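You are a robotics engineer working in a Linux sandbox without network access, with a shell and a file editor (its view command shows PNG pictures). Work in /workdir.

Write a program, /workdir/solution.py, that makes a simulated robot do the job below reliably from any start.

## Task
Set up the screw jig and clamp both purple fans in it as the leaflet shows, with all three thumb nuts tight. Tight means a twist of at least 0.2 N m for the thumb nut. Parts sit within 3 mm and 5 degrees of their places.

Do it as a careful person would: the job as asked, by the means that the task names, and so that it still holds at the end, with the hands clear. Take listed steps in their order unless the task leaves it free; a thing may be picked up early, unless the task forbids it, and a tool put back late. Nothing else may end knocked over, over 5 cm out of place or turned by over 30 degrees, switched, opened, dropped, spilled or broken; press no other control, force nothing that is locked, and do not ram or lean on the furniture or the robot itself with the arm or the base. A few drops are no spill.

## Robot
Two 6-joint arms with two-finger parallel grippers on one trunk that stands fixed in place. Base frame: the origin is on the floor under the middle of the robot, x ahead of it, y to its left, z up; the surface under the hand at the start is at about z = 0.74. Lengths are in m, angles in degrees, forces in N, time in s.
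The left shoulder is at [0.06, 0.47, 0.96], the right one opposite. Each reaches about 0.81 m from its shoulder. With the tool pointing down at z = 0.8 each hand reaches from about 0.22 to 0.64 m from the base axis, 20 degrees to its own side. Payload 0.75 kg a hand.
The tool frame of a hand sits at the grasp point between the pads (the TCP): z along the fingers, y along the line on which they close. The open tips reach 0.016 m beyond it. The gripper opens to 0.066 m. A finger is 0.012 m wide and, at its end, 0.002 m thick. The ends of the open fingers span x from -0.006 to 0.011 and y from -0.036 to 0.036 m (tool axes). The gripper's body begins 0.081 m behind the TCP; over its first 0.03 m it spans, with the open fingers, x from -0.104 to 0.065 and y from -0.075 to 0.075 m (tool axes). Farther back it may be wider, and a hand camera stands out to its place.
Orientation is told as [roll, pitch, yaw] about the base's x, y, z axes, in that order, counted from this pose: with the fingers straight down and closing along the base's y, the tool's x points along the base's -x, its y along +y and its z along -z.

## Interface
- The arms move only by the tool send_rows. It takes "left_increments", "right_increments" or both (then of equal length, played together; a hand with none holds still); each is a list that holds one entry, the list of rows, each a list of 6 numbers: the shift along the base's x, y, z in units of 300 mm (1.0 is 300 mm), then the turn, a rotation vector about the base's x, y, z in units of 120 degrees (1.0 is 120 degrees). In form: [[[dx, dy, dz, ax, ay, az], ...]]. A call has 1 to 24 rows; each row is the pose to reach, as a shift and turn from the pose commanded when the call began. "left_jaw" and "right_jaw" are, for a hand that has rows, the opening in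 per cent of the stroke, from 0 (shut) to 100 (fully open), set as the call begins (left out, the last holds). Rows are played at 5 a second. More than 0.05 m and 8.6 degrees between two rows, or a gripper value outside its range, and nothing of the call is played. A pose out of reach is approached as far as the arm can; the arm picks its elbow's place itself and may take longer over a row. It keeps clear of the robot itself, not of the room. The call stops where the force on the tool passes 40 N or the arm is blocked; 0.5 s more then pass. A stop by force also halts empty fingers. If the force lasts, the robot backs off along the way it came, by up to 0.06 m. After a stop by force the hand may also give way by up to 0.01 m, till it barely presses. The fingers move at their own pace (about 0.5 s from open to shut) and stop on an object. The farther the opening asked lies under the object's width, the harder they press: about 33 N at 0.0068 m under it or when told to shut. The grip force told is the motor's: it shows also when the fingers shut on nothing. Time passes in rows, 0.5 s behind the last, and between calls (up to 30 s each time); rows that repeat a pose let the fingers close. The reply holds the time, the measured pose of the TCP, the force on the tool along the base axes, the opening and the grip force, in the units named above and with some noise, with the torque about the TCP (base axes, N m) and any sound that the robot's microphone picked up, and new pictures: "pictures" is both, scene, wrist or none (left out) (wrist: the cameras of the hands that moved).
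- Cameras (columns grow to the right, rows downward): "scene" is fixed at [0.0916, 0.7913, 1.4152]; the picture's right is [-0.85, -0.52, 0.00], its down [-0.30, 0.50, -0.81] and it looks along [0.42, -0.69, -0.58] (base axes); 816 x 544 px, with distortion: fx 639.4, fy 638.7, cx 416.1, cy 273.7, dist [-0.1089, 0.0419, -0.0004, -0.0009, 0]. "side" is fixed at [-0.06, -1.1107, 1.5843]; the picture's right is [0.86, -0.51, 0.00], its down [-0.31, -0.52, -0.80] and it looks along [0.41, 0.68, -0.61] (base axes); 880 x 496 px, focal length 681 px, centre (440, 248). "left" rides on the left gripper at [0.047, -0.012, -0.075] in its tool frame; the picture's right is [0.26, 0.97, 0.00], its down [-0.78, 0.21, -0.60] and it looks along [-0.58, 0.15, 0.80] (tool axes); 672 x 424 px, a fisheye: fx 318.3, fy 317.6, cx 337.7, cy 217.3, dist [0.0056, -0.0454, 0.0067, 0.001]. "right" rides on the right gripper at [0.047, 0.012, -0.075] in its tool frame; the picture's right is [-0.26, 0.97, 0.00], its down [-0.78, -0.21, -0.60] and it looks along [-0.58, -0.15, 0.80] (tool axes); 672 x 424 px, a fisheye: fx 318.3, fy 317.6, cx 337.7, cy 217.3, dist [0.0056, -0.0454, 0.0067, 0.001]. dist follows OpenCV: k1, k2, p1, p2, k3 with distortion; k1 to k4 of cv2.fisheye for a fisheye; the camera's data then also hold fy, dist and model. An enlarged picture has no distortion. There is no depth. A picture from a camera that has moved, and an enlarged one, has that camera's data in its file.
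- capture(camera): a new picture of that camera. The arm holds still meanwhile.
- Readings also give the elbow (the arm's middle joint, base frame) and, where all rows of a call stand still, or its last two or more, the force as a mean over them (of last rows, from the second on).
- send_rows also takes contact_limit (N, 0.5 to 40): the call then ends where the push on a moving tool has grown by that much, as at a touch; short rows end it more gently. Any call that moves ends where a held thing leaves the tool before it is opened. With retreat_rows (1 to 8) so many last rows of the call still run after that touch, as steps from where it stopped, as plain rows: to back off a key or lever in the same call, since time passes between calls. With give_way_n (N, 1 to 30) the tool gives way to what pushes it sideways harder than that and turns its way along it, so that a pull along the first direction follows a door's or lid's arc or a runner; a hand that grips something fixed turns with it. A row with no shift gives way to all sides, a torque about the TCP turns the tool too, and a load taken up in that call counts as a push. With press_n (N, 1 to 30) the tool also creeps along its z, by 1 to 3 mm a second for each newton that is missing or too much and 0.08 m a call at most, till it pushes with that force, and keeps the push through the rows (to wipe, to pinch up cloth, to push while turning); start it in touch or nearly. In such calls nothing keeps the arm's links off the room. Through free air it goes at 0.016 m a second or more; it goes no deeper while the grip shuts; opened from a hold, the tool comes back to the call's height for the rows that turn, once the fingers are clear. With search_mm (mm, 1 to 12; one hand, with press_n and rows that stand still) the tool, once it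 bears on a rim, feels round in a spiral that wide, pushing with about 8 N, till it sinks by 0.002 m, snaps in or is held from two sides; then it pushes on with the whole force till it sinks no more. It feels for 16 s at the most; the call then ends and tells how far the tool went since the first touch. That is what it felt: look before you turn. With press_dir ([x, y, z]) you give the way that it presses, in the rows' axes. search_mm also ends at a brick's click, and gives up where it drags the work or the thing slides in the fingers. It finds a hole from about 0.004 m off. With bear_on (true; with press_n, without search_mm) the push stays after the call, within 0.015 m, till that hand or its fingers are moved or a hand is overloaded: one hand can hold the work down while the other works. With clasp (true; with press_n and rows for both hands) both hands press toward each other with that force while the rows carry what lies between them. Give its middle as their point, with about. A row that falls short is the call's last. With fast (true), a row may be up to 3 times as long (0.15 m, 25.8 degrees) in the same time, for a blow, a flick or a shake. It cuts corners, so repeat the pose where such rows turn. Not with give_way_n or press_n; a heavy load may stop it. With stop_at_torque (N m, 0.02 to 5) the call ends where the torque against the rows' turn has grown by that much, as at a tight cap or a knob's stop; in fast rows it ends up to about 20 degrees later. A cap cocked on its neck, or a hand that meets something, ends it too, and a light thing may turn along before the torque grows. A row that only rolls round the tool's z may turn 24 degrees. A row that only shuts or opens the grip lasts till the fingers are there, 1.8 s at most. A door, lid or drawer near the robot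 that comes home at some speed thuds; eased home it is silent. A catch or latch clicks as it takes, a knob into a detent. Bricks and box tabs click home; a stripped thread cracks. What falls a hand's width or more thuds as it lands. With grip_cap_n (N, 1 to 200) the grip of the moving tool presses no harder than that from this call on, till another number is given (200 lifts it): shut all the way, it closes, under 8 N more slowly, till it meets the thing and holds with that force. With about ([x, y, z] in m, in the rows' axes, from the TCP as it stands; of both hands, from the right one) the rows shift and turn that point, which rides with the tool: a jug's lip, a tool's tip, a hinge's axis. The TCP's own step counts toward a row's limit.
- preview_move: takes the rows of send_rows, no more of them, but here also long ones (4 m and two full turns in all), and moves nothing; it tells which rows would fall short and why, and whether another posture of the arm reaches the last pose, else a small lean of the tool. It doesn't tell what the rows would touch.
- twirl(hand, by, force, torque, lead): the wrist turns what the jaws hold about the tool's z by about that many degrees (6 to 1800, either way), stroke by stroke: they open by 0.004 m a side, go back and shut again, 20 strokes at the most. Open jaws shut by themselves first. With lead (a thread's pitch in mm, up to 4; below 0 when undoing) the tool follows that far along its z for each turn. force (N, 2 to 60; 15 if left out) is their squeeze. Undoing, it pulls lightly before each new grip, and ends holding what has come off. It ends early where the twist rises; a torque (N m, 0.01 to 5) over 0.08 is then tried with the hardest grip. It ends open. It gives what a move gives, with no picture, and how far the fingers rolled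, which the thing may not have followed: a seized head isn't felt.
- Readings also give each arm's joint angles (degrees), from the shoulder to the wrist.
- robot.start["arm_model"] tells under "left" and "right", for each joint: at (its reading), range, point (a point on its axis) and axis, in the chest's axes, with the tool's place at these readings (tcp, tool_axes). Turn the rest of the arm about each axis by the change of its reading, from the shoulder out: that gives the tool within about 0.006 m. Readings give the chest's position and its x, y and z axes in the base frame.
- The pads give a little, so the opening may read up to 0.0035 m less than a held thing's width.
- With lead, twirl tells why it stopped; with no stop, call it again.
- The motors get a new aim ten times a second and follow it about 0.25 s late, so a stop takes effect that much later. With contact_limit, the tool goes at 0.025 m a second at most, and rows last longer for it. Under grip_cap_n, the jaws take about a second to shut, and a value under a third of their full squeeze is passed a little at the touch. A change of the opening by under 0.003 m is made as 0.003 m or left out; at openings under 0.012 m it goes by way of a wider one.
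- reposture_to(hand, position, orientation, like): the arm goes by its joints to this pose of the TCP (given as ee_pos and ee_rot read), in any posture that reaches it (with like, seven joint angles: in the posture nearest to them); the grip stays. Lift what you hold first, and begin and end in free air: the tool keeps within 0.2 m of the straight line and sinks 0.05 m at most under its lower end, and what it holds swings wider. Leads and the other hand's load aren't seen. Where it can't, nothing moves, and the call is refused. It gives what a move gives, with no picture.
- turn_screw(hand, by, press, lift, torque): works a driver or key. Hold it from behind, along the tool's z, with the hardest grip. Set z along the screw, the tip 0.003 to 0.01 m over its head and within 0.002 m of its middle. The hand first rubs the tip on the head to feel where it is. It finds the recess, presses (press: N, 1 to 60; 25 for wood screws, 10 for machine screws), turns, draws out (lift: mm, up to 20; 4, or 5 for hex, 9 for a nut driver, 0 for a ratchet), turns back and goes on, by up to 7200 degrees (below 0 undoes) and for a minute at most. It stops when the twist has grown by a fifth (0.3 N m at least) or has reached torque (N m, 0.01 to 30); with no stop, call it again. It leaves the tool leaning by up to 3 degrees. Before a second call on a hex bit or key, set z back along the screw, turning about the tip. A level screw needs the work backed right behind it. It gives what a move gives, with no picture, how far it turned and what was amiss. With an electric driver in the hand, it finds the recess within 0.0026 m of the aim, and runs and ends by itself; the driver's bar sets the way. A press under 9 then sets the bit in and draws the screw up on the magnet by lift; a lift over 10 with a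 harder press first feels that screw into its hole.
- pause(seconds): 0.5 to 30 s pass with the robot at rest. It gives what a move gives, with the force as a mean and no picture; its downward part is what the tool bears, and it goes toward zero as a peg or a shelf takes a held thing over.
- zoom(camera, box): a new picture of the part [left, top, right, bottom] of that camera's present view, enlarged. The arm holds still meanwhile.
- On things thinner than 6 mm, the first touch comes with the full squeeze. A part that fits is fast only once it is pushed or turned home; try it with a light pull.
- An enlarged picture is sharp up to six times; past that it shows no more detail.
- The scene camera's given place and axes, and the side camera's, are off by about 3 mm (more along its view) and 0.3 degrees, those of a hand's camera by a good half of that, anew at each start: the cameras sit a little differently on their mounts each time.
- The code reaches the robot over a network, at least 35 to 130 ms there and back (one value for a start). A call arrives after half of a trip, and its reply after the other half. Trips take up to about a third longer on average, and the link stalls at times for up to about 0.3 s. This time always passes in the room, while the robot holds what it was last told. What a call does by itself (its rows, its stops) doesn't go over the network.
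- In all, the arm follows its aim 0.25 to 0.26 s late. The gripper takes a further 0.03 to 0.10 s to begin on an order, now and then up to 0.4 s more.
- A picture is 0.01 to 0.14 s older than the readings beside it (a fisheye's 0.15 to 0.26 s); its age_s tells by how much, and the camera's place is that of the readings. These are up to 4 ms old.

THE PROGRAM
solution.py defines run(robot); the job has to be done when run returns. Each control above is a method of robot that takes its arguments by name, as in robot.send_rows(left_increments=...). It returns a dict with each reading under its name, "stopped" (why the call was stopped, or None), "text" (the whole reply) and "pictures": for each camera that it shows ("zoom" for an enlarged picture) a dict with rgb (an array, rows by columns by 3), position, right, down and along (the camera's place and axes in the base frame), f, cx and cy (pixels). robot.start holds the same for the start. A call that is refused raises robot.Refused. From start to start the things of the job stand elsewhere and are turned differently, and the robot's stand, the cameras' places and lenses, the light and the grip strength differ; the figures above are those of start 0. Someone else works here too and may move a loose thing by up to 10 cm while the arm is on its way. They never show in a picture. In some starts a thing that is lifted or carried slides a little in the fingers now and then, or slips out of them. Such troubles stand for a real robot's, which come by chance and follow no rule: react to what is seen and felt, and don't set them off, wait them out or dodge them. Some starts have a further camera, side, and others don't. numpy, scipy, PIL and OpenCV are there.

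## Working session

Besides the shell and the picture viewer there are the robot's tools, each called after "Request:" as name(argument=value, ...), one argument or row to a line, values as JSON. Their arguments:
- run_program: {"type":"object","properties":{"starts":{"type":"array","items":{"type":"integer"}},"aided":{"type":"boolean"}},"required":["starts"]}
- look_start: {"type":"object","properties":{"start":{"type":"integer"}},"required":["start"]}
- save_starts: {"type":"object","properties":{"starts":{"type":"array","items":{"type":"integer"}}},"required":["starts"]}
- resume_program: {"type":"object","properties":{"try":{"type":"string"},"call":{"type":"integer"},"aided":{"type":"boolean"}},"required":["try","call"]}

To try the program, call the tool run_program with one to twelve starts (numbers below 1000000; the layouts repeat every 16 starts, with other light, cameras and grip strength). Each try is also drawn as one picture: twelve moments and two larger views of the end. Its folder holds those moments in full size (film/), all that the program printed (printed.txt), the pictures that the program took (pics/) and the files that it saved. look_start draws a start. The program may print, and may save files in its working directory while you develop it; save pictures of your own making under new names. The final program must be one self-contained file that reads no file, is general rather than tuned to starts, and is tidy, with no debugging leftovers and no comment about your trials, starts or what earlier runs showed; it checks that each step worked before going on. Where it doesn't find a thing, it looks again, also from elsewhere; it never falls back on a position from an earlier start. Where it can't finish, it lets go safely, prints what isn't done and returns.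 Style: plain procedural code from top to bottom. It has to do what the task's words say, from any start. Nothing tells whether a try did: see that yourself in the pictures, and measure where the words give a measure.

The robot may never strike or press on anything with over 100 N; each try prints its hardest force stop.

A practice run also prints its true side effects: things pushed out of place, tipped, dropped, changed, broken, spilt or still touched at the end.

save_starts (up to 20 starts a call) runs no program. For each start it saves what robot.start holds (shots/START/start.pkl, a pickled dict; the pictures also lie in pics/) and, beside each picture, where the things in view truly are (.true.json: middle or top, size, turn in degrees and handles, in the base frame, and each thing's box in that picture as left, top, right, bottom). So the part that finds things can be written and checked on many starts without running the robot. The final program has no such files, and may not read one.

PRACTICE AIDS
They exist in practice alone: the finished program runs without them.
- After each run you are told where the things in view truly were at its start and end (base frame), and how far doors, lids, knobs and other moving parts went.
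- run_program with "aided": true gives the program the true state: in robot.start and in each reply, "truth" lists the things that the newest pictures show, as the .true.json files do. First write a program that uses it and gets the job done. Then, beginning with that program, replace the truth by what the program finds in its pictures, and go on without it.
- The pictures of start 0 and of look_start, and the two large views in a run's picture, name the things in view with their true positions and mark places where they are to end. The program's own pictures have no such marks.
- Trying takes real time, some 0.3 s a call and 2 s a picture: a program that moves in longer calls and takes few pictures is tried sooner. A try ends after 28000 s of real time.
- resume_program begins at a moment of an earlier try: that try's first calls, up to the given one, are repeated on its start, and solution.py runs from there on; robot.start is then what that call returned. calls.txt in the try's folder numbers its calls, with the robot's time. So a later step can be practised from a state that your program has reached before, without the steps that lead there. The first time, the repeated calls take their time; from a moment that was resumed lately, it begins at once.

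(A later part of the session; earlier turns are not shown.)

```bash
cd /workdir && cat src/10_geometry.py src/20_shapes.py
```

```text
"""Sets up the screw jig and clamps both fans in it, in the order of the leaflet.

Lengths are in millimetres and poses are 4 x 4 matrices. Both arms are calibrated against the
jig plate. Every part is then located with a hand camera, picked, measured again in the fingers,
put in its place and checked there.
"""
import itertools

import cv2
import numpy as np
from scipy import ndimage
from scipy.spatial import ConvexHull
from scipy.spatial.transform import Rotation

# ---------------------------------------------------------------- poses

norm = np.linalg.norm


def make_pose(axes, place):
    pose = np.eye(4)
    pose[:3, :3], pose[:3, 3] = axes, place
    return pose


def shift(x, y, z):
    return make_pose(np.eye(3), (x, y, z))


def turn(axis, degrees):
    """A turn about x, y or z."""
    i, j = {'x': (1, 2), 'y': (2, 0), 'z': (0, 1)}[axis]
    pose = np.eye(4)
    pose[i, i] = pose[j, j] = np.cos(np.radians(degrees))
    pose[j, i] = np.sin(np.radians(degrees))
    pose[i, j] = -pose[j, i]
    return pose


def invert(pose):
    return make_pose(pose[:3, :3].T, -pose[:3, 3] @ pose[:3, :3])


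def apply(pose, points):
    return np.asarray(points, float) @ pose[:3, :3].T + pose[:3, 3]


def from_twist(twist, centre=np.zeros(3)):
    """The motion that turns about centre by twist[3:] (degrees) and shifts by twist[:3]."""
    axes = Rotation.from_rotvec(twist[3:], degrees=True).as_matrix()
    return make_pose(axes, twist[:3] + centre - axes @ centre)


def to_twist(motion, centre=np.zeros(3)):
    return np.r_[apply(motion, centre) - centre, Rotation.from_matrix(motion[:3, :3]).as_rotvec(degrees=True)]


def difference(goal, pose):
    """The shift and turn, in the room's axes, that bring pose to goal."""
    return to_twist(goal @ invert(pose), pose[:3, 3])


def frame_rates(frames, point):
    """How a point shifts and turns with a twist of each of the frames that carry it."""
    axes = np.array([frame[:3, :3].T for frame in frames])
    levers = point - np.array([frame[:3, 3] for frame in frames])[:, None]
    return np.block([[axes, 0 * axes], [np.radians(np.cross(axes, levers)), axes]]).reshape(-1, 6).T


def angle_between(a, b):
    return np.degrees(np.arccos(np.clip(a @ b / norm(a) / norm(b), -1, 1)))


def bearing(vector):
    return np.degrees(np.arctan2(vector[1], vector[0]))


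def wrap(degrees):
    return (degrees + 180) % 360 - 180


# ---------------------------------------------------------------- shapes
# A shape is a union of convex solids. Each row of its 'edges' holds a point, the edge's
# direction, the normals of the two faces that meet there, and the edge's sort.

SOFT, SHARP, PRINTED = 0, 1, 2
SIDES = 64


def box(xs, ys, zs):
    return np.array(list(itertools.product(xs, ys, zs)), float)


def lathe(profile, x=0, y=0):
    """A round solid from (radius, height) pairs."""
    a = np.arange(SIDES) * 2 * np.pi / SIDES
    return np.vstack([np.c_[x + r * np.cos(a), y + r * np.sin(a), np.full(SIDES, z)] for r, z in profile])


def post(x, y, radius, height):
    return lathe([(radius, 0), (radius, height - 1), (radius - 1, height)], x, y)


def rounded_bar(xs, half_width, z0, z1, radius):
    a = (np.arange(SIDES) + 0.5) * 2 * np.pi / SIDES
    y = radius * np.cos(a) + np.sign(np.cos(a)) * (half_width - radius)
    z = radius * np.sin(a) + np.where(np.sin(a) > 0, z1 - radius, z0 + radius)
    return np.vstack([np.c_[np.full(SIDES, x), y, z] for x in xs])


def stroke(corners, sort=SHARP, facing=1):
    """Marks along a chain of points on a level face."""
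    a, b = np.array(corners[:-1], float), np.array(corners[1:], float)
    return np.c_[a, b, np.tile([0, 0, facing, 0, 0, facing, sort], (len(a), 1))]


def circle(x, y, z, radius, sort=SHARP, facing=1):
    points = lathe([(radius, z)], x, y)
    return stroke(np.vstack([points, points[:1]]), sort, facing)


def bores(places, height):
    return [circle(x, y, z, r, facing=f) for x, y, r in places for z, f in ((0, -1), (height, 1))]


def hull_edges(points):
    hull = ConvexHull(points)
    face, k = np.divmod(np.arange(hull.simplices.size), 3)
    other = hull.neighbors[face, k]
    n1, n2 = hull.equations[face, :3], hull.equations[other, :3]
    bend = (n1 * n2).sum(1)
    ends = [points[hull.simplices[face, (k + i) % 3]] for i in (1, 2)]
    return np.c_[ends[0], ends[1], n1, n2, bend < 0.8][(face < other) & (bend < 0.99999)]


def sample_edges(edges, step):
    length = norm(edges[:, 3:6] - edges[:, :3], axis=1)
    count = np.ceil(length / step).astype(int)
    share = np.concatenate([(np.arange(n) + 0.5) / n for n in count])[:, None]
    rows = np.repeat(edges, count, axis=0)
    along = rows[:, 3:6] - rows[:, :3]
    return np.c_[rows[:, :3] + share * along, along / np.repeat(length, count)[:, None], rows[:, 6:]]


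def depth_outside(planes, points):
    """How far the points lie outside a solid (below zero: inside)."""
    return (points @ planes[:, :3].T + planes[:, 3]).max(-1)


def make_shape(colour, solids, marks=(), step=0.5):
    coarse = [solid[::4] if len(solid) > SIDES else solid for solid in solids]
    planes = [np.unique(ConvexHull(solid).equations.round(5), axis=0) for solid in coarse]
    edges = [sample_edges(mark, step) for mark in marks]
    for i, solid in enumerate(solids):
        rows = sample_edges(hull_edges(solid), step)
        for other in planes[:i] + planes[i + 1:]:
            rows = rows[depth_outside(other, rows[:, :3]) > 0.05]
        edges.append(rows)
    edges = np.vstack(edges)
    corners = np.vstack(coarse)
    cloud = np.vstack([corners] + [sample_edges(hull_edges(solid), 3)[:, :3] for solid in coarse])
    cloud = cloud[np.unique((cloud / 1.5).round(), axis=0, return_index=True)[1]]
    low, high = corners.min(0), corners.max(0)
    return {'colour': colour, 'planes': planes, 'cloud': cloud, 'low': low, 'high': high,
            'edges': edges[np.random.default_rng(0).permutation(len(edges))],
            'middle': (low + high) / 2, 'radius': norm(corners - (low + high) / 2, axis=1).max(),
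            'balls': [(solid.mean(0), norm(solid - solid.mean(0), axis=1).max()) for solid in coarse]}


def studs():
    """The studs and dowels that stand on the plate."""
    pairs = [(118, -61.5, 4, 57), (37.8, -61.5, 3, 12), (86.2, -61.5, 3, 12), (75, -96.5, 3, 12)]
    return [post(0, 55, 4, 64.7), post(0, 69, 2, 49.5)] + [post(x * side, *rest) for side in (-1, 1) for x, *rest in pairs]


def plate_shape():
    marks = []
    for side in (-1, 1):
        x = 62.1 * side + 0.35
        marks += [circle(24.7 * side, 92.3, 0, 6.3), circle(99.3 * side, 92.3, 0, 6.3), circle(x, 55, 0, 44.7, PRINTED),
                  stroke([(x - 17.9, 12, 0), (x - 17.9, -87, 0), (x + 17.9, -87, 0), (x + 17.9, 12, 0)], PRINTED)]
    return make_shape('white', [box((-145, 145), (-125, 125), (-16, 0))] + studs(), marks, 1)


def fan_shape():
    """The head's middle is the origin; the handle lies along -x. The grey end shows too faintly to be matched."""
    solids = [lathe([(44.5, 1.2), (45.8, 2.3), (46.3, 4), (45.8, 5.7), (44.5, 6.8)]),
              lathe([(42.4, 0), (40.8, 22), (38.9, 34.5), (37.2, 37.3), (32.2, 39.8), (15.2, 42.2)]),
              rounded_bar((-122.6, -38), 18, 6.1, 31.8, 6.1), rounded_bar((-126, -122.6), 17.6, 6.5, 31.4, 5.7),
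              rounded_bar((-143, -126), 16.6, 13, 23, 4)]
    marks = [circle(-116.1, y, 31.8, 0.75) for y in (-10.5, 10.5)] + [circle(0, 0, 42.2, 15.2)]
    marks += [stroke([(x, -3.2, 31.8), (x, 3.2, 31.8)]) for x in (-58, -55.1)]
    shape = make_shape('purple', solids, marks, 1)
    return dict(shape, edges=shape['edges'][shape['edges'][:, 0] > -122.7])


def finger_shape(side):
    """The inner face of the tip lies at y = 0."""
    def section(z, xs, ys):
        return box(xs, np.multiply(ys, side), (z,))
    knuckle = section(-36.5, (-20, 19), (4.9, 24.3))
    root = section(-49.5, (-30, 30), (6, 26))
    shape = make_shape('black', [np.vstack([section(15.5, (-1.5, 8.35), (-0.24, 1.36)), knuckle]),
                                 np.vstack([knuckle, root, section(-60, (-29, 28), (6, 26))]),
                                 box((-21, 21), (6 * side, 26 * side), (-80, -60))])
    return dict(shape, edges=shape['edges'][shape['edges'][:, 2] > -22])


def palm_shape(side):
    """Rail, wrist and the two blocks that stand out from the hand."""
    return make_shape('black', [box((-24, 24), (-76, 76), (-106, -78)), box((-32, 32), (-28, 28), (-215, -106)),
                                box((24, 66), (-12 * side - 14, -12 * side + 14), (-100, -73)),
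                                box((-112, -32), (-23, 23), (-142, -96))], step=20)


SHAPES = {
    'plate': plate_shape(),
    'studs and label': make_shape('white', studs() + [box((-52, 52), (-120, -100), (-1, 0))], step=20),
    'leaflet': make_shape('white', [np.vstack([box((0, 290), (-210, 210), (0,)), box((144,), (-210, 210), (272,))])], step=20),
    'rack': make_shape('blue', [box((-87.5, 87.5), (-35, 35), (0, 12))], step=1),
    'pin': make_shape('white', [lathe([(4.8, 0), (6, 1.2), (6, 38.8), (4.8, 40)])]),
    'saddle': make_shape('orange', [box((-30, -18.7), (-11, 11), (0, 17.6)), box((18.7, 30), (-11, 11), (0, 17.6)),
                                    box((-18.7, 18.7), (-11, 11), (0, 5.5))],
                         bores([(-24.2, 0, 3.35), (24.2, 0, 3.35)], 17.6)),
    'tail stop': make_shape('yellow', [box((-90, 90), (-8, 8), (0, 19.6))], bores([(-75, 0, 3.4), (75, 0, 3.4)], 19.6)),
    'fan': fan_shape(),
    'sleeve': make_shape('white', [lathe([(10, 0), (10, 32.5)])]),
    'bridge': make_shape('blue', [box((-133, 133), (-15, 15), (0, 10))],
                         bores([(x * s, 0, r) for x, r in ((118, 4.3), (72.5, 4.6), (51.5, 4.6)) for s in (-1, 1)], 10)),
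    'bush': make_shape('brass', [lathe([(3.9, 0), (4.4, 0.5), (4.4, 9.5)]), lathe([(7.5, 9.5), (7.5, 19.5)])],
                       [circle(0, 0, 19.5, 4.95)]),
    'clamp bar': make_shape('red', [box((-80, 80), (-21, 21), (0, 8))], bores([(0, 0, 4.5), (0, 14, 2.7), (0, -14, 2.7)], 8)),
    'nut': make_shape('black', [lathe([(9, 0), (9, 4.8)]), lathe([(14.15, 4.8), (14.15, 16)])], [circle(0, 0, 16, 4.3)]),
    'finger+': finger_shape(1), 'finger-': finger_shape(-1),
    'left palm': palm_shape(1), 'right palm': palm_shape(-1),
}


def thing_at(kind, pose):
    return {'kind': kind, 'pose': pose}


def middle(thing):
    return apply(thing['pose'], SHAPES[thing['kind']]['middle'])


def hand_things(hand, tool, gap):
    return [thing_at('finger+', tool @ shift(0, gap / 2, 0)), thing_at('finger-', tool @ shift(0, -gap / 2, 0)),
            thing_at(hand + ' palm', tool)]


def clearance(movers, things, enough=15.0):
    """The least distance between two groups of things, up to enough."""
    least = enough
    for mover, thing in itertools.product(movers, things):
        if norm(middle(mover) - middle(thing)) > SHAPES[mover['kind']]['radius'] + SHAPES[thing['kind']]['radius'] + least:
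            continue
        for a, b in ((mover, thing), (thing, mover)):
            shape = SHAPES[b['kind']]
            points = apply(invert(b['pose']) @ a['pose'], SHAPES[a['kind']]['cloud'])
            points = points[((points > shape['low'] - least) & (points < shape['high'] + least)).all(1)]
            if len(points):
                least = min(least, *(depth_outside(planes, points).min() for planes in shape['planes']))
        if least < 0:
            break
    return least


def first_hit(eye, points, things, swell=-0.3):
    """Where the lines of sight to the points first meet a thing: 0 at the eye, 1 at the point."""
    nearest = np.full(len(points), np.inf)
    for thing in things:
        shape, inward = SHAPES[thing['kind']], invert(thing['pose'])
        start = apply(inward, eye)
        rays = apply(inward, points) - start
        units = rays / norm(rays, axis=1)[:, None]
        for planes, (centre, radius) in zip(shape['planes'], shape['balls']):
            ahead = units @ (centre - start)
            close = np.flatnonzero(((centre - start) ** 2).sum() - np.maximum(ahead, 0) ** 2 < (radius + 1) ** 2)
            if len(close):
                rate = rays[close] @ planes[:, :3].T + 1e-12
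                cross = (swell - planes[:, :3] @ start - planes[:, 3]) / rate
                enter, leave = np.where(rate < 0, cross, 0).max(1), np.where(rate > 0, cross, np.inf).min(1)
                nearest[close] = np.minimum(nearest[close], np.where(enter < leave, enter, np.inf))
    return nearest
```

```bash
cd /workdir && cat src/70_plan.py src/75_travel.py
```

```text
# ---------------------------------------------------------------- choosing hands and grips
# A grip is the tool's pose in the part's frame. The tool may lean about the line on which the
# fingers close, which adds to the arm's reach.

# For each part: its width between the fingers, and its holds. A hold tells where along the part
# it lies, how far over the part's foot the fingertips stay, and what it costs.
WIDTHS = {'pin': 12, 'saddle': 22, 'tail stop': 16, 'fan': 36, 'sleeve': 20, 'bridge': 30, 'bush': 15, 'clamp bar': 42, 'nut': 27.5}
HOLDS = {'pin': [(0, 21, 0), (0, 28, 1.5)], 'saddle': [(-24, 4, 0), (24, 4, 0)],
         'tail stop': [(0, 4, 0), (-22, 4, 1), (22, 4, 1)], 'fan': [(-64, 11, 0), (-80, 11, 0.5)],
         'sleeve': [(0, 13, 0)], 'bridge': [(0, 1.5, 0), (-25, 1.5, 1.5), (25, 1.5, 1.5)], 'bush': [(0, 12, 0)],
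         'clamp bar': [(0, 1, 0), (-20, 1, 0.8), (20, 1, 0.8), (-40, 1, 3), (-56, 1, 7), (-68, 1, 12)], 'nut': [(0, 5.5, 0)]}
# Holds for a part that lies or stands on its head: height, yaw, the tool's mean lean, and the width between the fingers.
TURNING = {'pin': [(26, 0, 45, 12), (20, 0, 90, 12)], 'sleeve': [(18, 0, 45, 20), (16, 0, 90, 20)],
           'bush': [(16, 0, 45, 15), (14.5, 0, 90, 15), (11.5, 0, 135, 15)],
           'nut': [(10.5, 0, 45, 27.5), (10.5, 0, 90, 27.5), (7.5, 0, 135, 27.5)],
           'saddle': [(9.5, 90, 45, 60), (9, 90, 90, 60), (8, 90, 135, 60)]}
# For each step of the leaflet: the part, the height over its seat at which it enters, and its seats on the plate.
STEPS = [('pin', 12, [shift(x, 92.3, -12) for x in (-99.3, -24.7, 24.7, 99.3)]),
         ('saddle', 12, [shift(x, -61.5, 0) for x in (-62, 62)]),
         ('tail stop', 12, [shift(0, -96.5, 0)]),
         ('fan', 26, [shift(x, 55, 0) @ turn('z', 90) for x in (-62, 62)]),
         ('sleeve', 57, [shift(x, -61.5, 0) for x in (-118, 118)]),
         ('bridge', 24.5, [shift(0, -61.5, 32.5)]),
         ('bush', 9.5, [shift(x, -61.5, 33) for x in (-72.5, -51.5, 51.5, 72.5)]),
         ('clamp bar', 22.5, [shift(0, 55, 42.2)]),
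         ('nut', 7, [shift(-118, -61.5, 50), shift(118, -61.5, 50), shift(0, 55, 57.7)])]
FULL_REACH, HOVER, LET_GO, OPEN_BY = 602, 10, 30, 10


def pointing(place, yaw=0, lean=0):
    return shift(*place) @ turn('z', yaw) @ turn('y', -lean) @ DOWN


def points_down(tool):
    return tool[2, 2] < -0.45


def grip_at(x, tips, yaw, lean):
    """The grip whose fingertips stay this far over the part's foot."""
    grip = pointing((x, 0, 0), yaw, lean) @ shift(-3.4, 0, -8)
    return shift(0, 0, tips - apply(grip, [(-1.5, 0, 15.5), (8.35, 0, 15.5)])[:, 2].min()) @ grip


def grips_of(kind):
    """Each grip has its hand, the tool's pose, its cost, and the width that it spans."""
    grips = []
    leans = (-40, -20, 0, 10, 20, 30, 40, 45, 50, 55, 60)
    for (x, tips, cost), yaw, lean in itertools.product(HOLDS[kind], (0, 180) if kind == 'fan' else (0,), leans):
        grips.append((grip_at(x, tips, yaw, lean), cost + (lean / 30) ** 2 + 1.5 * (lean < 0), WIDTHS[kind]))
    for (height, yaw, lean, width), sign, more in itertools.product(TURNING.get(kind, ()), (-1, 1), (-10, 0, 10)):
        grips.append((pointing((0, 0, height), yaw, sign * (lean + more)) @ shift(-3.4, 0, -13), 8 + width / 5 * (yaw > 0), width))
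    if kind == 'fan':
        for tilt, yaw, lean in itertools.product((-22, 22), (0, 180), (20, 30, 40)):
            grip = shift(-70, 0, 19.5) @ turn('x', tilt) @ pointing((0, 0, 0), yaw, lean) @ shift(-3.4, 0, -9)
            grips.append((grip, 7 + (lean / 30) ** 2, 39.4))
    return [{'hand': hand, 'pose': pose, 'cost': cost, 'width': width} for hand in HANDS for pose, cost, width in grips
            if clearance([thing_at(hand + ' palm', pose)], [thing_at(kind, np.eye(4))]) > 6.5]


GRIPS = {kind: grips_of(kind) for kind in HOLDS}


def like_poses(kind, pose, step=12):
    """The poses in which the part looks the same."""
    yaws = (0,) if kind == 'fan' else range(0, 360, step) if on_end(thing_at(kind, pose)) else (0, 180)
    rolled = (-160, -20, 20, 160) if kind in ROUND and len(yaws) == 2 and step < 12 else ()
    poses = [pose @ turn('z', yaw) for yaw in (*yaws, *rolled)]
    if kind in ('pin', 'sleeve') and abs(pose[2, 2]) < 0.9:
        poses += [other @ shift(0, 0, SHAPES[kind]['high'][2]) @ turn('y', 180) for other in poses]
    return poses


def stand_room(tool):
    """How much nearer the hand may come to the robot's stand and the feet of the arms."""
    points = np.array([(0, 35, -3), (0, 57, -72), (45, 18, -84), (-92, 16, -113)])
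    points = apply(tool, np.vstack([points, points * (1, -1, 1)]))
    top = np.where(np.abs(np.abs(points[:, 1]) - 470) < 90, 865, 810)
    return np.hypot(np.maximum(points[:, 0] - 161, 0), np.maximum(points[:, 2] - top, 0)).min() - 33


def strain(hand, tool):
    """How awkward the pose is for the arm; infinite if it is beyond it."""
    joints, reach = rough_joints(hand, tool)
    if reach > FULL_REACH or (joints < LIMITS[0]).any() or (joints > LIMITS[1]).any() or joints[4] < 12:
        return np.inf
    room = min(stand_room(tool), stand_room(read_frames(hand, joints)[6])) if tool[0, 3] < 350 else np.inf
    ends = np.maximum([(reach - 540) / 30, (reach - 590) / 6, (joints[1] - 64.5) / 2, (22 - joints[4]) / 8, (25 - room) / 7], 0)
    return ends @ ends + (joints[3] / 90) ** 2 + (joints[5] / 180) ** 4 if room > -5 else np.inf


def backed_off(tool, share=1.0):
    """The pose from which the hand comes down on a part."""
    return shift(0, 0, share * 20) @ tool @ shift(0, 0, -share * 35)


def opening(width):
    return min(width + OPEN_BY, STROKE)


def room_for(hand, tool, gap, things):
    """How far the hand stays from these things; the fingertips may come closer to the table and the plate."""
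    shapes = hand_things(hand, tool, gap)
    lows = [apply(shape['pose'], SHAPES[shape['kind']]['cloud'])[:, 2].min() - TABLE for shape in shapes]
    return min(lows[2] - 3, 4 * lows[0] + 4, 4 * lows[1] + 4, clearance(shapes, things, 8))


def crowding(place, grip, stance, taking):
    """The cost of working in this stance, for lack of room or of reach on the way in and out."""
    hand, tool, others = grip['hand'], stance['pose'] @ grip['pose'], place['others']
    above = shift(0, 0, place['entry'] + HOVER) @ tool
    empty = [tool] + [backed_off(tool, share) if taking else shift(0, 0, share * LET_GO) @ tool for share in (0.5, 1)]
    cost, room = max(strain(hand, above) - strain(hand, tool), 0) + 0.1 * strain(hand, empty[2]), 8
    if stance['askew']:
        room = min(clearance([thing_at(place['kind'], stance['pose'])], others, 8),
                   room_for(hand, tool, STROKE, [thing_at(place['kind'], place['pose'])]) - 1)
    for pose, gap in [(pose, stance['gap']) for pose in empty] + [(above, grip['width'])]:
        if cost < np.inf and room > place['least room']:
            room = min(room, room_for(hand, pose, gap, others))
    return cost + (max(6 - room, 0) / 2.5) ** 2 if room > place['least room'] else np.inf


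def station(kind, pose, entry, others, grips, thorough=False):
    """A place where a part is taken or put, with the stances in which each grip reaches it, the easiest first.

    A thorough station also lets the fingers open less, or take a long part askew: it swings into line as they close.
    """
    options, likes = {}, like_poses(kind, pose, 4 if thorough else 12)
    swings = (0, -15, 15, -25, 25, -35, 35, -45, 45, -55, 55) if thorough and not entry and kind not in ROUND else (0,)
    for number, grip in enumerate(grips):
        stances = []
        for like, swing in itertools.product(likes if norm((pose - shoulder_of(grip['hand']))[:2, 3]) < 850 else [], swings):
            if points_down(like @ grip['pose']):
                like = from_twist(np.eye(6)[5] * swing, apply(like @ grip['pose'], (3.4, 0, 8))) @ like if swing else like
                cost = strain(grip['hand'], like @ grip['pose']) + (10 + abs(swing) / 5 if swing else 0)
                stances.append({'cost': cost, 'pose': like, 'askew': swing != 0, 'gap': STROKE if swing else opening(grip['width'])})
                if thorough and not entry and not swing:
                    stances.append(dict(stances[-1], cost=cost + 6, gap=grip['width'] + 5))
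        stances = sorted((stance for stance in stances if stance['cost'] < np.inf), key=lambda stance: stance['cost'])
        if stances:
            options[number] = stances
    return {'kind': kind, 'pose': pose, 'entry': entry, 'others': others, 'grips': grips, 'options': options, 'checked': {},
            'least room': 0 if thorough else 1}


def best_stance(place, number, taking):
    """The cheapest stance in which a grip takes the part from a station, or puts it there."""
    if (number, taking) not in place['checked']:
        best = {'cost': np.inf}
        for stance in place['options'].get(number, ()):
            if stance['cost'] < best['cost'] and (taking or not stance['askew']):
                cost = stance['cost'] + crowding(place, place['grips'][number], stance, taking)
                best = dict(stance, cost=cost) if cost < best['cost'] else best
        place['checked'][number, taking] = best
    return place['checked'][number, taking]


def plan_carry(source, goal, limit):
    """The cheapest way to carry a part from one station to another, if it costs less than the limit."""
    grips, plan = source['grips'], None
    bounds = {number: grips[number]['cost'] + 0.5 * stances[0]['cost'] + goal['options'][number][0]['cost']
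              for number, stances in source['options'].items() if number in goal['options']}
    for number in sorted(bounds, key=bounds.get):
        if bounds[number] >= limit:
            break
        put = best_stance(goal, number, False)
        take = best_stance(source, number, True) if put['cost'] < np.inf else put
        if grips[number]['cost'] + 0.5 * take['cost'] + put['cost'] < limit:
            limit = grips[number]['cost'] + 0.5 * take['cost'] + put['cost']
            plan = {'cost': limit, 'grip': grips[number], 'number': number, 'take': take, 'put': put['pose']}
    return plan


def best_grips(place, count, taking, rest=UPRIGHT):
    """The cheapest grips at a station that also suit the part at this rest, each with the cost of its stance added."""
    grips, likes, best = place['grips'], like_poses(place['kind'], rest, 360), []
    for number in sorted(place['options'], key=lambda number: grips[number]['cost'] + place['options'][number][0]['cost']):
        if len(best) < count and any(points_down(like @ grips[number]['pose']) for like in likes):
            cost = grips[number]['cost'] + best_stance(place, number, taking)['cost']
            best += [dict(grips[number], cost=cost)] * int(cost < np.inf)
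    return best


def is_free(spot, others):
    """Whether a part can be set down there: on the bare table or the plate, and clear of the other things."""
    shape = SHAPES[spot['kind']]
    half = (shape['high'] - shape['middle']) * (0.8, 0.5, 0) + 15
    foot = apply(spot['pose'], shape['middle'] + box(np.linspace(-1, 1, 7), (-1, 0, 1), (0,)) * half)
    if spot['height'] == TABLE:
        ground = lookup(WORLD['table'], (foot[:, :2] - WORKPLACE[0]) / CELL).all()
    else:
        ground = (np.abs(apply(invert(WORLD['plate']), foot)[:, :2]) < (145, 86)).all()
    return ground and clearance([spot], others[1:], 12) >= 12 and clearance(moved([spot], shift(0, 0, 9)), others[:1], 8) >= 8


def stopovers(kind, rest, others, near, *grip_sets):
    """Free spots for a part near a place, first those that suit one grip of each set."""
    yaws = (0,) if on_end(thing_at(kind, rest)) else range(0, 360, 15)
    x, y, yaw = (values.ravel() for values in np.meshgrid(range(210, 640, 10), range(-440, 441, 20), yaws))
    costs = 0.003 * np.hypot(x - near[0], y - near[1])
    for grips in grip_sets:
        options = [np.full(len(x), np.inf)]
        for grip, like in itertools.product(grips, like_poses(kind, rest)):
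            tool, shoulder = like @ grip['pose'], shoulder_of(grip['hand'])[:3, 3]
            wrist = apply(tool, (0, 0, -200))
            flat = complex(*wrist[:2]) * np.exp(1j * np.radians(yaw)) + x + 1j * y - complex(*shoulder[:2])
            reach = np.hypot(np.abs(flat), wrist[2] + TABLE - shoulder[2])
            askew = wrap(yaw + bearing(tool[:3, 1]) - 90 - np.angle(flat, deg=True))
            if points_down(tool):
                options.append(grip['cost'] + (np.maximum(np.abs(reach - 430) - 100, 0) / 30) ** 2 + (askew / 90) ** 2)
        costs = costs + np.min(options, 0)
    found = []
    on_plate = (np.abs(apply(invert(WORLD['plate']), np.c_[x, y, 0 * x])[:, :2]) < (145, 125)).all(1)
    costs[on_plate & (len(yaws) > 1)] = np.inf
    for other, place in WORLD['lost']:
        costs[missing(other) & (np.hypot(x - place[0], y - place[1]) < 40)] = np.inf
    for i in np.argsort(costs)[:min(8000, np.isfinite(costs).sum())]:
        spot = loose_thing(kind, rest, shift(x[i], y[i], ground_height((x[i], y[i], TABLE))) @ turn('z', yaw[i]))
        if all(norm(difference(spot['pose'], other)) > 35 for other in found) and is_free(spot, others):
            found.append(spot['pose'])
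            yield spot


def source_of(thing, thorough):
    """The station at which a loose thing is taken. Grips that have failed on it cost more."""
    failed = thing.get('failed', ())
    grips = [dict(grip, cost=grip['cost'] + 5 * failed.count(number) + 3 * len(failed))
             for number, grip in enumerate(GRIPS[thing['kind']])]
    return station(thing['kind'], thing['pose'], thing.get('entry', 0), everything(thing), grips, thorough)


def plan_filling(things, entry, seats, thorough):
    """The next move towards filling the first of these seats: straight there, or by way of one stopover."""
    kind, sources = things[0]['kind'], [source_of(thing, thorough) for thing in things]
    put = WORLD['plate'] @ seats[0]
    goal = station(kind, put, entry, everything(*things[:len(things) == 1]), GRIPS[kind], thorough)
    best, limit = None, np.inf
    for thing, source in zip(things, sources):
        plan = plan_carry(source, goal, limit)
        if plan:
            best, limit = dict(plan, thing=thing, seat=seats[0], entry=entry), plan['cost']
    pairs = [pair for pair in zip(things, sources) if limit > 7 and best_grips(pair[1], 1, True)]
    for thing, source in sorted(pairs, key=lambda pair: norm((pair[0]['pose'] - put)[:3, 3]))[:2]:
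        spare = [dict(loose_thing(kind, UPRIGHT, WORLD['plate'] @ seat), entry=entry) for seat in seats[1:]]
        spare = [spot for spot in spare if kind != 'nut' and 'entry' not in thing and clearance([spot], WORLD['loose'], 3) >= 3]
        free = stopovers(kind, RESTS[kind][0], everything(thing), put[:3, 3], best_grips(source, 6, True), best_grips(goal, 6, False))
        for count, spot in enumerate(itertools.chain(spare, free)):
            if count > (6 if best else 25):
                break
            between = station(kind, spot['pose'], spot.get('entry', 0), everything(thing), GRIPS[kind])
            extra = 3 + 4 * thing.get('moves', 0) + 1.5 * ('entry' in spot)
            second = plan_carry(between, goal, limit - extra)
            first = second and plan_carry(source, between, limit - extra - second['cost'])
            if first:
                limit = first['cost'] + second['cost'] + extra
                best = dict(first, thing=thing, spot=spot, entry=spot.get('entry', 0), cost=limit)
    return best


def plan_easing(thing):
    """A move that brings a thing nearer the middle of the table: upright, or else lying so that the next move can set it up."""
    kind, others, plans = thing['kind'], everything(thing), []
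    source = dict(source_of(thing, True), **{'least room': -2.4})
    onward = [grip for grip in GRIPS[kind] if points_down(grip['pose'])]
    for rest in RESTS[kind][:2]:
        spots = stopovers(kind, rest, others, (380, 0.3 * thing['pose'][1, 3]), best_grips(source, 8, True, rest), onward)
        for spot in itertools.islice(spots, 60):
            if angle_between(spot['pose'][:3, 2], thing['pose'][:3, 2]) > 20 or norm(middle(spot) - middle(thing)) > 40:
                between = station(kind, spot['pose'], 0, others, GRIPS[kind])
                plan, next_grips = plan_carry(source, between, np.inf), best_grips(between, 1, True)
                if plan and next_grips:
                    plans.append(dict(plan, thing=thing, spot=spot, entry=0, cost=plan['cost'] + next_grips[0]['cost']))
            if len(plans) == 8:
                break
        if plans:
            return min(plans, key=lambda plan: plan['cost'])
    return None


def plan_seating(things, entry, seats):
    """The next move towards filling one of these seats, the first if it can be done."""
    for first in range(len(seats)):
        plans = [plan_filling(things, entry, seats[first:], False)]
        if not plans[0] or plans[0]['cost'] > 30:
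            plans.append(plan_filling(things, entry, seats[first:], True))
        if any(plans):
            return min(filter(None, plans), key=lambda plan: plan['cost'])
    return None


def dragged(point, pull):
    """The plate's pose after a point of it has been pulled this far. It slides on its feet and turns a little."""
    lever = (point - WORLD['plate'][:3, 3]) * (1, 1, 0)
    angle = np.degrees(np.cross(lever, pull)[2] / (160 ** 2 + lever @ lever))
    return level(from_twist(np.r_[pull, 0, 0, angle], point) @ WORLD['plate'], PLATE_TOP)


def tugs():
    """The pulls on a stud that leave the plate near its first place and clear of the other things."""
    for seat in STEPS[-1][2]:
        stud = station('nut', shift(0, 0, -9) @ WORLD['plate'] @ seat, 0, all_but(WORLD['plate'] @ seat), GRIPS['nut'])
        hold = plan_carry(stud, stud, 15)
        for heading in (180, 140, 220, 100, 260) if hold else ():
            for length in (42, 34, 26, 18, 12):
                pull = apply(turn('z', heading), (length, 0, 0))
                pose = dragged(stud['pose'][:3, 3], pull)
                jig = [thing_at('plate', pose)] + moved(WORLD['seated'], pose)
                if (norm((pose - WORLD['first place'])[:2, 3]) < 33 and clearance(jig, WORLD['loose'] + WORLD['fixed'], 4) >= 4
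                        and strain(hold['grip']['hand'], shift(*pull) @ hold['take']['pose'] @ hold['grip']['pose']) < 10):
                    yield dict(hold, pull=pull, plate=pose)
                    break


def plan_tug(things, entry, seats):
    """The tug after which one of these seats is the easiest to fill."""
    before, plans = WORLD['plate'], []
    for tug in list(tugs()):
        WORLD['plate'] = tug['plate']
        onward = plan_seating(things, entry, seats)
        WORLD['plate'] = before
        if onward:
            plans.append(dict(tug, cost=tug['cost'] + onward['cost']))
    return min(plans, key=lambda plan: plan['cost'], default=None)


def plan_move(kind, entry, seats):
    """The next move towards filling these seats. A part on the plate comes first, and so does the farthest seat."""
    things = sorted((thing for thing in WORLD['loose'] if thing['kind'] == kind), key=lambda thing: thing.get('moves', 0))
    side = sum(thing['pose'][1, 3] - WORLD['plate'][1, 3] for thing in things if 'moves' not in thing)
    home = shoulder_of('left' if side > 0 else 'right')
    seats = sorted(seats, key=lambda seat: -norm((WORLD['plate'] @ seat - home)[:2, 3]))
    on_plate = [[thing] for thing in things if thing['height'] != TABLE or thing.get('leaning')]
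    for group in on_plate + [things] * (len(things) > len(on_plate)):
        plan = (plan_seating(group, entry, seats) or 'moves' in group[-1] and plan_tug(group, entry, seats)
                or next(filter(None, map(plan_easing, group)), None))
        if plan:
            return plan
    return None

# ---------------------------------------------------------------- finding a way

def moving_things(hand, joints):
    tool = true_frames(hand, joints)[6]
    return hand_things(hand, tool, ARMS[hand]['gap']) + held_things(hand, tool)


def lowest(things):
    return min(apply(thing['pose'], SHAPES[thing['kind']]['cloud'])[:, 2].min() for thing in things)


def raised(hand, joints, height, elbow):
    """The posture with the elbow bent this far at least, and the shoulder lifted till hand and load are over this height."""
    joints = joints.copy()
    bend = max(elbow - joints[2], 0)
    joints[1:3] += (-0.6 * bend, bend)
    while lowest(moving_things(hand, joints)) < height and joints[1] > LIMITS[0, 1]:
        joints[1] -= 1
    return joints


def least_room(hand, path):
    """How far the hand and its load stay clear of the margin, which narrows towards both ends of the path."""
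    arm, things, least = ARMS[hand], everything(), 0
    ends = [true_frames(hand, joints)[6][:3, 3] for joints in (arm['joints'], path[-1])]
    for first, last in zip([arm['joints'], *path], path):
        for joints in joint_steps(hand, first, last, 14):
            shapes = moving_things(hand, joints)
            margin = min(22, 0.25 * min(norm(shapes[2]['pose'][:3, 3] - end) for end in ends))
            rooms = lowest(shapes) - TABLE, clearance(shapes, things, margin), stand_room(shapes[2]['pose']) + 5
            least = min(least, min(rooms) - margin)
    return least


def way_to(hand, goal):
    """The lowest of several ways to a pose that is clear of everything, or else the roomiest."""
    start, end, ways = ARMS[hand]['joints'], joints_for(hand, goal), []
    for height, elbow in ((805, -90), (830, -90), (860, -90), (860, 0), (890, 25), (890, 50), (940, 65)):
        path = [raised(hand, start, height, -90), raised(hand, start, height, elbow),
                raised(hand, end, height, elbow), raised(hand, end, height, -90), end]
        path = [joints for joints, before in zip(path, [start, *path]) if norm(joints - before) > 0.01] or [end]
        ways.append((least_room(hand, path), -len(ways), path))
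        if ways[-1][0] >= 0:
            break
    say('  way', hand, [round(float(way[0]), 1) for way in ways])
    return max(ways, key=lambda way: way[:2])[2]


def rise(hand, height):
    return follow(hand, line_to(hand, shift(0, 0, height) @ tool_of(hand)), 10)


def lift_clear(hand):
    """Lifts the hand straight up while it is close to anything."""
    for _ in range(3):
        shapes = moving_things(hand, ARMS[hand]['joints'])
        if clearance(shapes, everything(), 4) < 4 or lowest(shapes) < TABLE + 10:
            rise(hand, 22)


def travel(hand, goal):
    """Goes to a pose, after the other arm has made room."""
    for other in HANDS:
        if other != hand:
            park(other)
    ARMS[hand]['parked'] = False
    lift_clear(hand)
    return follow(hand, way_to(hand, goal), 32)


def parking_place(hand):
    return pointing((250, 480 * SIDE[hand], 1020), 0, -15)


def park(hand):
    for _ in range(3):
        if not ARMS[hand]['parked']:
            lift_clear(hand)
            ARMS[hand]['parked'] = follow(hand, way_to(hand, parking_place(hand)))


def vantages(hand, point, distance):
    """Poses from which the hand's camera looks at a point, the easiest first."""
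    poses, mount = [], ARMS[hand]['mount']
    for yaw, lean, extra in itertools.product(range(-150, 181, 30), (-30, -15, 0, 15, 30), (0, 60, 120)):
        tool = pointing(point, yaw, lean)
        tool = shift(*point - apply(tool @ mount, (0, -0.12 * distance, distance + extra))) @ tool
        poses.append((strain(hand, tool) + ((lean + 10) / 30) ** 2 + extra / 30, tool))
    for cost, tool in sorted(poses, key=lambda pair: pair[0]):
        if cost < np.inf and tool[2, 3] > TABLE + 60 and clearance(hand_things(hand, tool, STROKE), everything(), 25) >= 25:
            yield tool
```

```bash
cd /workdir && cat src/85_handling.py
```

```text
# ---------------------------------------------------------------- picking

def locate(hand, thing):
    """The motion that brings a loose thing to where the hand's camera sees it; None if it is gone or lies another way."""
    view, others, shape = look(hand), everything(thing), SHAPES[thing['kind']]
    sigmas = (4, 4, 4, 4, 4, 4) if thing.get('leaning') else (2.5 + shape['radius'] / 20, 3, 0.5, 0.2, 0.2, 3)
    seen = refit(view, thing, sigmas, others, 2 * tool_doubt(hand, view['joints'], middle(thing)))
    say('  locate', seen['share'], seen['count'], seen['score'], seen['shown'], to_twist(seen['motion'], middle(thing)))
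    there = convincing(thing['kind'], seen, 0.65) and seen['score'] > 1
    if there:
        thing.update(seen['thing'])
    if there and seen['score'] < 1.45 and 'entry' not in thing:
        other = identify(view, [thing['kind']], project(view, apply(thing['pose'], shape['cloud'])), others, True)
        if other and angle_between(other['pose'][2, :3], thing['pose'][2, :3]) > 7 and thing.get('doubted', 0) < 2:
            thing.update(other, leaning=other.get('leaning'), doubted=thing.get('doubted', 0) + 1)
            say('NOTE lies otherwise', thing['pose'][2, :3])
            return None
    if not there:
        forget(thing)
        lose(thing['kind'], middle(thing))
    refresh(view)
    return seen['motion'] if is_loose(thing) else None


def settle(hand, goal, allowed, pace=12):
    """Goes straight to a pose, and again while it misses by more than allowed."""
    trim = ARMS[hand]['trim']
    for _ in range(4):
        if not follow(hand, line_to(hand, goal), pace):
            return False
        miss = norm(difference(goal, tool_of(hand))[:3])
        say('  settle', difference(goal, tool_of(hand)))
        if miss < allowed:
            break
    if miss > 2.5 * allowed:
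        ARMS[hand]['trim'] = trim
    return miss <= 2.5 * allowed


def let_go(hand):
    """Takes the strain off the arm, opens the fingers and lifts them clear."""
    arm = ARMS[hand]
    follow(hand, [arm['joints']], learn=0)
    set_gap(hand, opening(arm['held']['width']))
    arm['held'] = None
    rise(hand, LET_GO)


def holds(hand):
    return -4.5 < ARMS[hand]['gap'] - ARMS[hand]['held']['width'] < 3.5


def measure_held(hand, view):
    """Fits the part in the fingers, within wider and wider doubts. Tells whether the view shows it."""
    view, held = placed(view), ARMS[hand]['held']
    kind, part, results = held['kind'], held_things(hand, view['tool'])[0], []
    for slip, pivot, enough in ((2, 2.5, 0.8), (6, 7, 0.6), (14, 17, 0), (40, 17, 0)):
        doubt = doubt_about(part, view['tool'], (slip, 0.15 * slip, min(slip, 14), 0.4 * pivot, pivot, 0.3 * pivot))
        results.append(best_fit(view, [part], everything(), doubt, 0.8, 2))
        if any(convincing(kind, result) and result['share'] > enough for result in results):
            break
    result = max(results, key=lambda result: (convincing(kind, result), result['share'] * result['count']))
    pose = invert(view['tool']) @ result['motion'] @ part['pose']
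    if kind in ROUND:
        pose = pose @ turn('z', bearing(pose[1, :3]) - 90)
    say('  held', result['share'], result['count'], difference(pose, held['pose']), result['ends'])
    if convincing(kind, result):
        held['pose'] = pose
    return convincing(kind, result)


def pick(plan, lift):
    """Tells whether the part is in the hand and off the ground."""
    thing, grip, take = plan['thing'], plan['grip'], plan['take']
    hand, tool = grip['hand'], take['pose'] @ grip['pose']
    if not travel(hand, backed_off(tool)):
        return False
    set_gap(hand, STROKE if room_for(hand, tool_of(hand), STROKE, everything()) > 4 else take['gap'])
    motion = locate(hand, thing)
    if motion is None or norm(difference(motion @ tool, tool)[:3]) > 25:
        return False
    tool = motion @ tool
    thing['failed'] = thing.get('failed', ()) + (plan['number'],)
    if min(room_for(hand, backed_off(tool, share), take['gap'], everything(thing)) for share in (0, 0.5)) < -2.5:
        return False
    set_gap(hand, take['gap'])
    if not (settle(hand, backed_off(tool, 0.45), 3 if take['gap'] - grip['width'] > 8 else 1.5) and settle(hand, tool, 2.2, 8)):
        rise(hand, LET_GO)
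        return False
    set_gap(hand, 0)
    ARMS[hand]['held'] = dict(thing_at(thing['kind'], invert(grip['pose'])), width=grip['width'], moves=thing.get('moves', 0))
    say('  gripped', ARMS[hand]['gap'], difference(tool, tool_of(hand)))
    if not holds(hand):
        ARMS[hand]['held']['width'] = max(grip['width'], ARMS[hand]['gap'])
        empty = ARMS[hand]['gap'] < 3
        let_go(hand)
        refresh(look(hand))
        if empty and is_loose(thing) and len(thing['failed']) > 1:
            forget(thing)
            WORLD['false'].append(thing_at(thing['kind'], thing['pose']))
        return False
    forget(thing)
    return rise(hand, lift) and holds(hand) and measure_held(hand, look(hand))


# ---------------------------------------------------------------- placing

def held_pose(hand):
    return tool_of(hand) @ ARMS[hand]['held']['pose']


def held_grip(hand):
    return {'hand': hand, 'pose': invert(ARMS[hand]['held']['pose']), 'cost': 0, 'width': ARMS[hand]['held']['width']}


def part_miss(hand, put):
    """How the held part's foot would have to move to sit at put."""
    return difference(put, held_pose(hand))


def lower_to(hand, put, height, pace, learn=1):
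    return follow(hand, line_to(hand, shift(0, 0, height) @ put @ held_grip(hand)['pose']), pace, learn)


def wiggle(hand, put, radius, depth):
    """Bears down a little harder, draws towards the seat and circles, so that a chamfer can lead the part in."""
    arm = ARMS[hand]
    miss = part_miss(hand, put) * SIDEWAYS * 0.7
    swing = 0 if arm['held']['kind'] in ROUND else 0.4 * np.degrees(radius / SHAPES[arm['held']['kind']]['radius'])
    centre = apply(arm['aim'] @ invert(tool_of(hand)), put[:3, 3])
    aims = []
    for row in range(1, 18):
        size, angle = min(1, row / 3, (17 - row) / 3), row * np.pi / 4
        circling = size * np.array([radius * np.cos(angle), radius * np.sin(angle), 0, 0, 0, swing * np.sin(0.6 * angle)])
        aims.append(from_twist(circling + miss + (0, 0, -depth, 0, 0, 0), centre) @ arm['aim'])
    arm['trim'] = arm['trim'] + miss
    return play(hand, aims)


def slide_home(hand, put, entry):
    """Lowers the part from its entry to its seat, and wiggles wherever it sticks.

    A short part would tip in the fingers if it were dragged far, so it is eased off for that.
    """
    arm, height, stuck = ARMS[hand], entry + 1, 0
    trim, depths = arm['trim'], ()
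    while stuck < (5 if entry else 1):
        before = height
        if stuck == 1:
            aside = arm['held']['kind'] in ('bush', 'nut') and norm(part_miss(hand, put)[:2]) > 2
            depths = (-4, 3, 3, 2) if aside else (3, 3, 0, 0)
        if stuck:
            moving = wiggle(hand, put, 1 + stuck - (depths[0] < 0), depths[stuck - 1])
        else:
            arm['way'][1] = 1
            moving = lower_to(hand, put, max(height - 7, -4), 3.6, SIDEWAYS)
        height = -part_miss(hand, put)[2]
        say('  slide', stuck, part_miss(hand, put), arm['force'])
        WORLD['drift'] += 0.15 * (entry > 0) + 3 * (not moving)
        if height < (3 if stuck > 1 else 1.3) or not moving:
            break
        stuck = 0 if height < before - 3 else stuck + 1
    arm['trim'] = trim
    follow(hand, [arm['joints']], learn=0)


def off_seat(pose, put, kind):
    """How far the corners of a part lie from their places, at the most."""
    shape = SHAPES[kind]
    corners = box(*np.c_[shape['low'], shape['high']]) * ((0, 0, 1) if kind in ROUND else (1, 1, 1))
    return np.abs(apply(pose, corners) - apply(put, corners)).max()


def best_put(hand, put, entry):
    """Of the like poses at a place, the one that best suits the part as it lies in the fingers, or None."""
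    place = station(ARMS[hand]['held']['kind'], put, entry, everything(), [held_grip(hand)], True)
    return best_stance(dict(place, **{'least room': -1.5}), 0, False).get('pose')


def hover(hand, put, entry):
    """Brings the held part over its place, as low as leaves room to spare."""
    tools = [shift(0, 0, entry + HOVER + more) @ put @ held_grip(hand)['pose'] for more in range(0, 37, 6)]
    tool = next((tool for tool in tools if room_for(hand, tool, ARMS[hand]['gap'], everything()) >= 7), tools[-1])
    return follow(hand, line_to(hand, tool), 8) if norm(difference(tool, tool_of(hand))) < 25 else travel(hand, tool)


def close_in(hand, put, entry):
    """Lowers the held part, in corrected steps, to just over its entry."""
    for height in [*np.arange(-part_miss(hand, put)[2] - 9, entry + 9, -9), entry + 4, entry + 3, entry + 2.5]:
        if not lower_to(hand, put, height, 5):
            return False
        say('  near', part_miss(hand, put))
        if height < entry + 5 and off_seat(shift(0, 0, part_miss(hand, put)[2]) @ held_pose(hand), put, ARMS[hand]['held']['kind']) < 1.3:
            break
    return True


def place(hand, put, entry):
    """Brings the held part to a seat (entry above 0) or a free spot and lets it go there. Tells whether it did."""
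    kind, at_first = ARMS[hand]['held']['kind'], ARMS[hand]['held']['pose']
    for attempt in range(5):
        put = best_put(hand, put, entry)
        if put is None or not hover(hand, put, entry):
            return False
        view, before, expected = look(hand), WORLD['plate'], put @ held_grip(hand)['pose']
        locked = lock_on_plate(view)
        WORLD['drift'] += LOST_PLATE * (not locked)
        measured = holds(hand) and measure_held(hand, view)
        if not entry:
            refresh(view)
        put = WORLD['plate'] @ invert(before) @ put if entry else put
        if not (locked and measured if entry else ARMS[hand]['gap'] > 5) or clearance([thing_at(kind, put)], WORLD['loose'], 2) < 2:
            return False
        if norm(difference(put @ held_grip(hand)['pose'], expected)) > 10:
            continue
        if not close_in(hand, put, entry):
            return False
        slide_home(hand, put, entry)
        if ARMS[hand]['gap'] < 5:
            return False
        measure_held(hand, look(hand))
        height, off = -part_miss(hand, put)[2], off_seat(held_pose(hand), put, kind)
        say('  home', height < 3 and off < 4, part_miss(hand, put), off)
        if height < 3 and off < 4 or not entry and (attempt or height < 4):
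            let_go(hand)
            return True
        rise(hand, entry + HOVER + 8 - height)
        if angle_between(ARMS[hand]['held']['pose'][:3, 2], at_first[:3, 2]) > 15:
            break
    return False


def sits_in_seat(view, part):
    view, part = placed(view), moved([part], WORLD['plate'])[0]
    kind, put = part['kind'], part['pose']
    doubt = doubt_about(part, put, (1.5, 1.5, 1.5, 1, 1, 1)) * (kind not in ROUND) + doubt_about(part, put, (1, 1, 1, 0.5, 0.5, 0))
    result = best_fit(view, [part], all_but(put), doubt)
    off, (match, _) = off_seat(result['motion'] @ put, put, kind), overlap(view, part, all_but(put))
    say('  check', kind, result['share'], result['count'], off, match)
    return off < 3 and (result['share'] > 0.45 and result['count'] > 15 and match > 0.5 or result['share'] > 0.8 and result['count'] > 50)


def note_seat(hand, kind, seat):
    """Takes note of a part that was let go in its seat, if a picture from here or from another side shows it there."""
    WORLD['seated'].append(dict(thing_at(kind, seat), seat=seat))
    view, count = look(hand), len(known(kind))
    lock_on_plate(view)
    for side in range(3):
        view = look_at(apply(WORLD['plate'], seat[:3, 3]), side - 1) if side else view
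        if view and sits_in_seat(view, WORLD['seated'][-1]):
            return
    WORLD['seated'].pop()
    lose(kind, apply(WORLD['plate'], seat[:3, 3]))
    seek(kind, count, False)


def note_spot(hand, spot, moves):
    """Takes note of a part that was set down on its way, where the picture shows it."""
    WORLD['loose'].append(dict(spot, moves=moves))
    count = len(known(spot['kind']))
    locate(hand, WORLD['loose'][-1])
    seek(spot['kind'], count, False)


def tilted_rests(kind, grip):
    """From a part's nearest rest, further and further towards the way it hangs under an upright hand."""
    hanging = -grip['pose'][:3, 2]
    upward = max((rest[2, :3] for rest in RESTS[kind]), key=lambda upward: upward @ hanging)
    for share in (0.25, 0.5, 1):
        axes = Rotation.align_vectors([(0, 0, 1)], [upward + share * (hanging - upward)])[0].as_matrix()
        yield resting(kind, make_pose(axes, np.zeros(3)))


def set_down(hand):
    """Frees the hand of a part that cannot go on: it is put on the table, as level as the grip allows, or else on what lies below."""
    held, grip = ARMS[hand]['held'], held_grip(hand)
    kind = held['kind']
    spots = (spot for rest in RESTS[kind] + list(tilted_rests(kind, grip))
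             for spot in itertools.islice(stopovers(kind, rest, everything(), tool_of(hand)[:3, 3], [grip]), 30)
             if clearance([spot], everything(), 18) >= 18 and best_put(hand, spot['pose'], 0) is not None)
    for spot in itertools.islice(spots, 4):
        if ARMS[hand]['gap'] > 5 and place(hand, spot['pose'], 0):
            note_spot(hand, spot, held['moves'] + 1)
            return
    depth = lowest(moving_things(hand, ARMS[hand]['joints'])) - TABLE
    follow(hand, line_to(hand, shift(0, 0, -depth) @ tool_of(hand)), 5, 0, contact_limit=10)
    lose(kind, held_pose(hand)[:3, 3])
    let_go(hand)


def tug_plate(plan):
    """Takes hold of a stud and slides the plate by it."""
    hand, tool = plan['grip']['hand'], invert(WORLD['plate']) @ plan['take']['pose'] @ plan['grip']['pose']
    arm = ARMS[hand]
    if travel(hand, backed_off(WORLD['plate'] @ tool)):
        set_gap(hand, plan['take']['gap'])
        if lock_on_plate(look(hand)) and settle(hand, WORLD['plate'] @ tool, 2.2, 8):
            set_gap(hand, 0)
            trim, start = arm['trim'], tool_of(hand)
            settle(hand, shift(*plan['pull']) @ start, 4, 3)
            arm['trim'] = trim
            follow(hand, [arm['joints']], learn=0)
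            say('  tugged', arm['gap'], plan['pull'], difference(tool_of(hand), start), arm['force'])
            WORLD['plate'] = dragged(plan['take']['pose'][:3, 3], (tool_of(hand) - start)[:3, 3] * (1, 1, 0))
            set_gap(hand, plan['take']['gap'])
        rise(hand, LET_GO)
    WORLD['drift'] += 5
    look_at(WORLD['plate'][:3, 3])


def recover(hand):
    """After a move that failed: sets down what the hand still holds, and looks for what it has lost."""
    held = ARMS[hand]['held']
    if held:
        count = len(known(held['kind']))
        set_gap(hand, 0)
        say('FAILED while holding', ARMS[hand]['gap'])
        WORLD['drift'] += 1
        if ARMS[hand]['gap'] > 5:
            measure_held(hand, look(hand))
            set_down(hand)
        else:
            lose(held['kind'], held_pose(hand)[:3, 3])
            ARMS[hand]['held'] = None
        seek(held['kind'], count, False)
```

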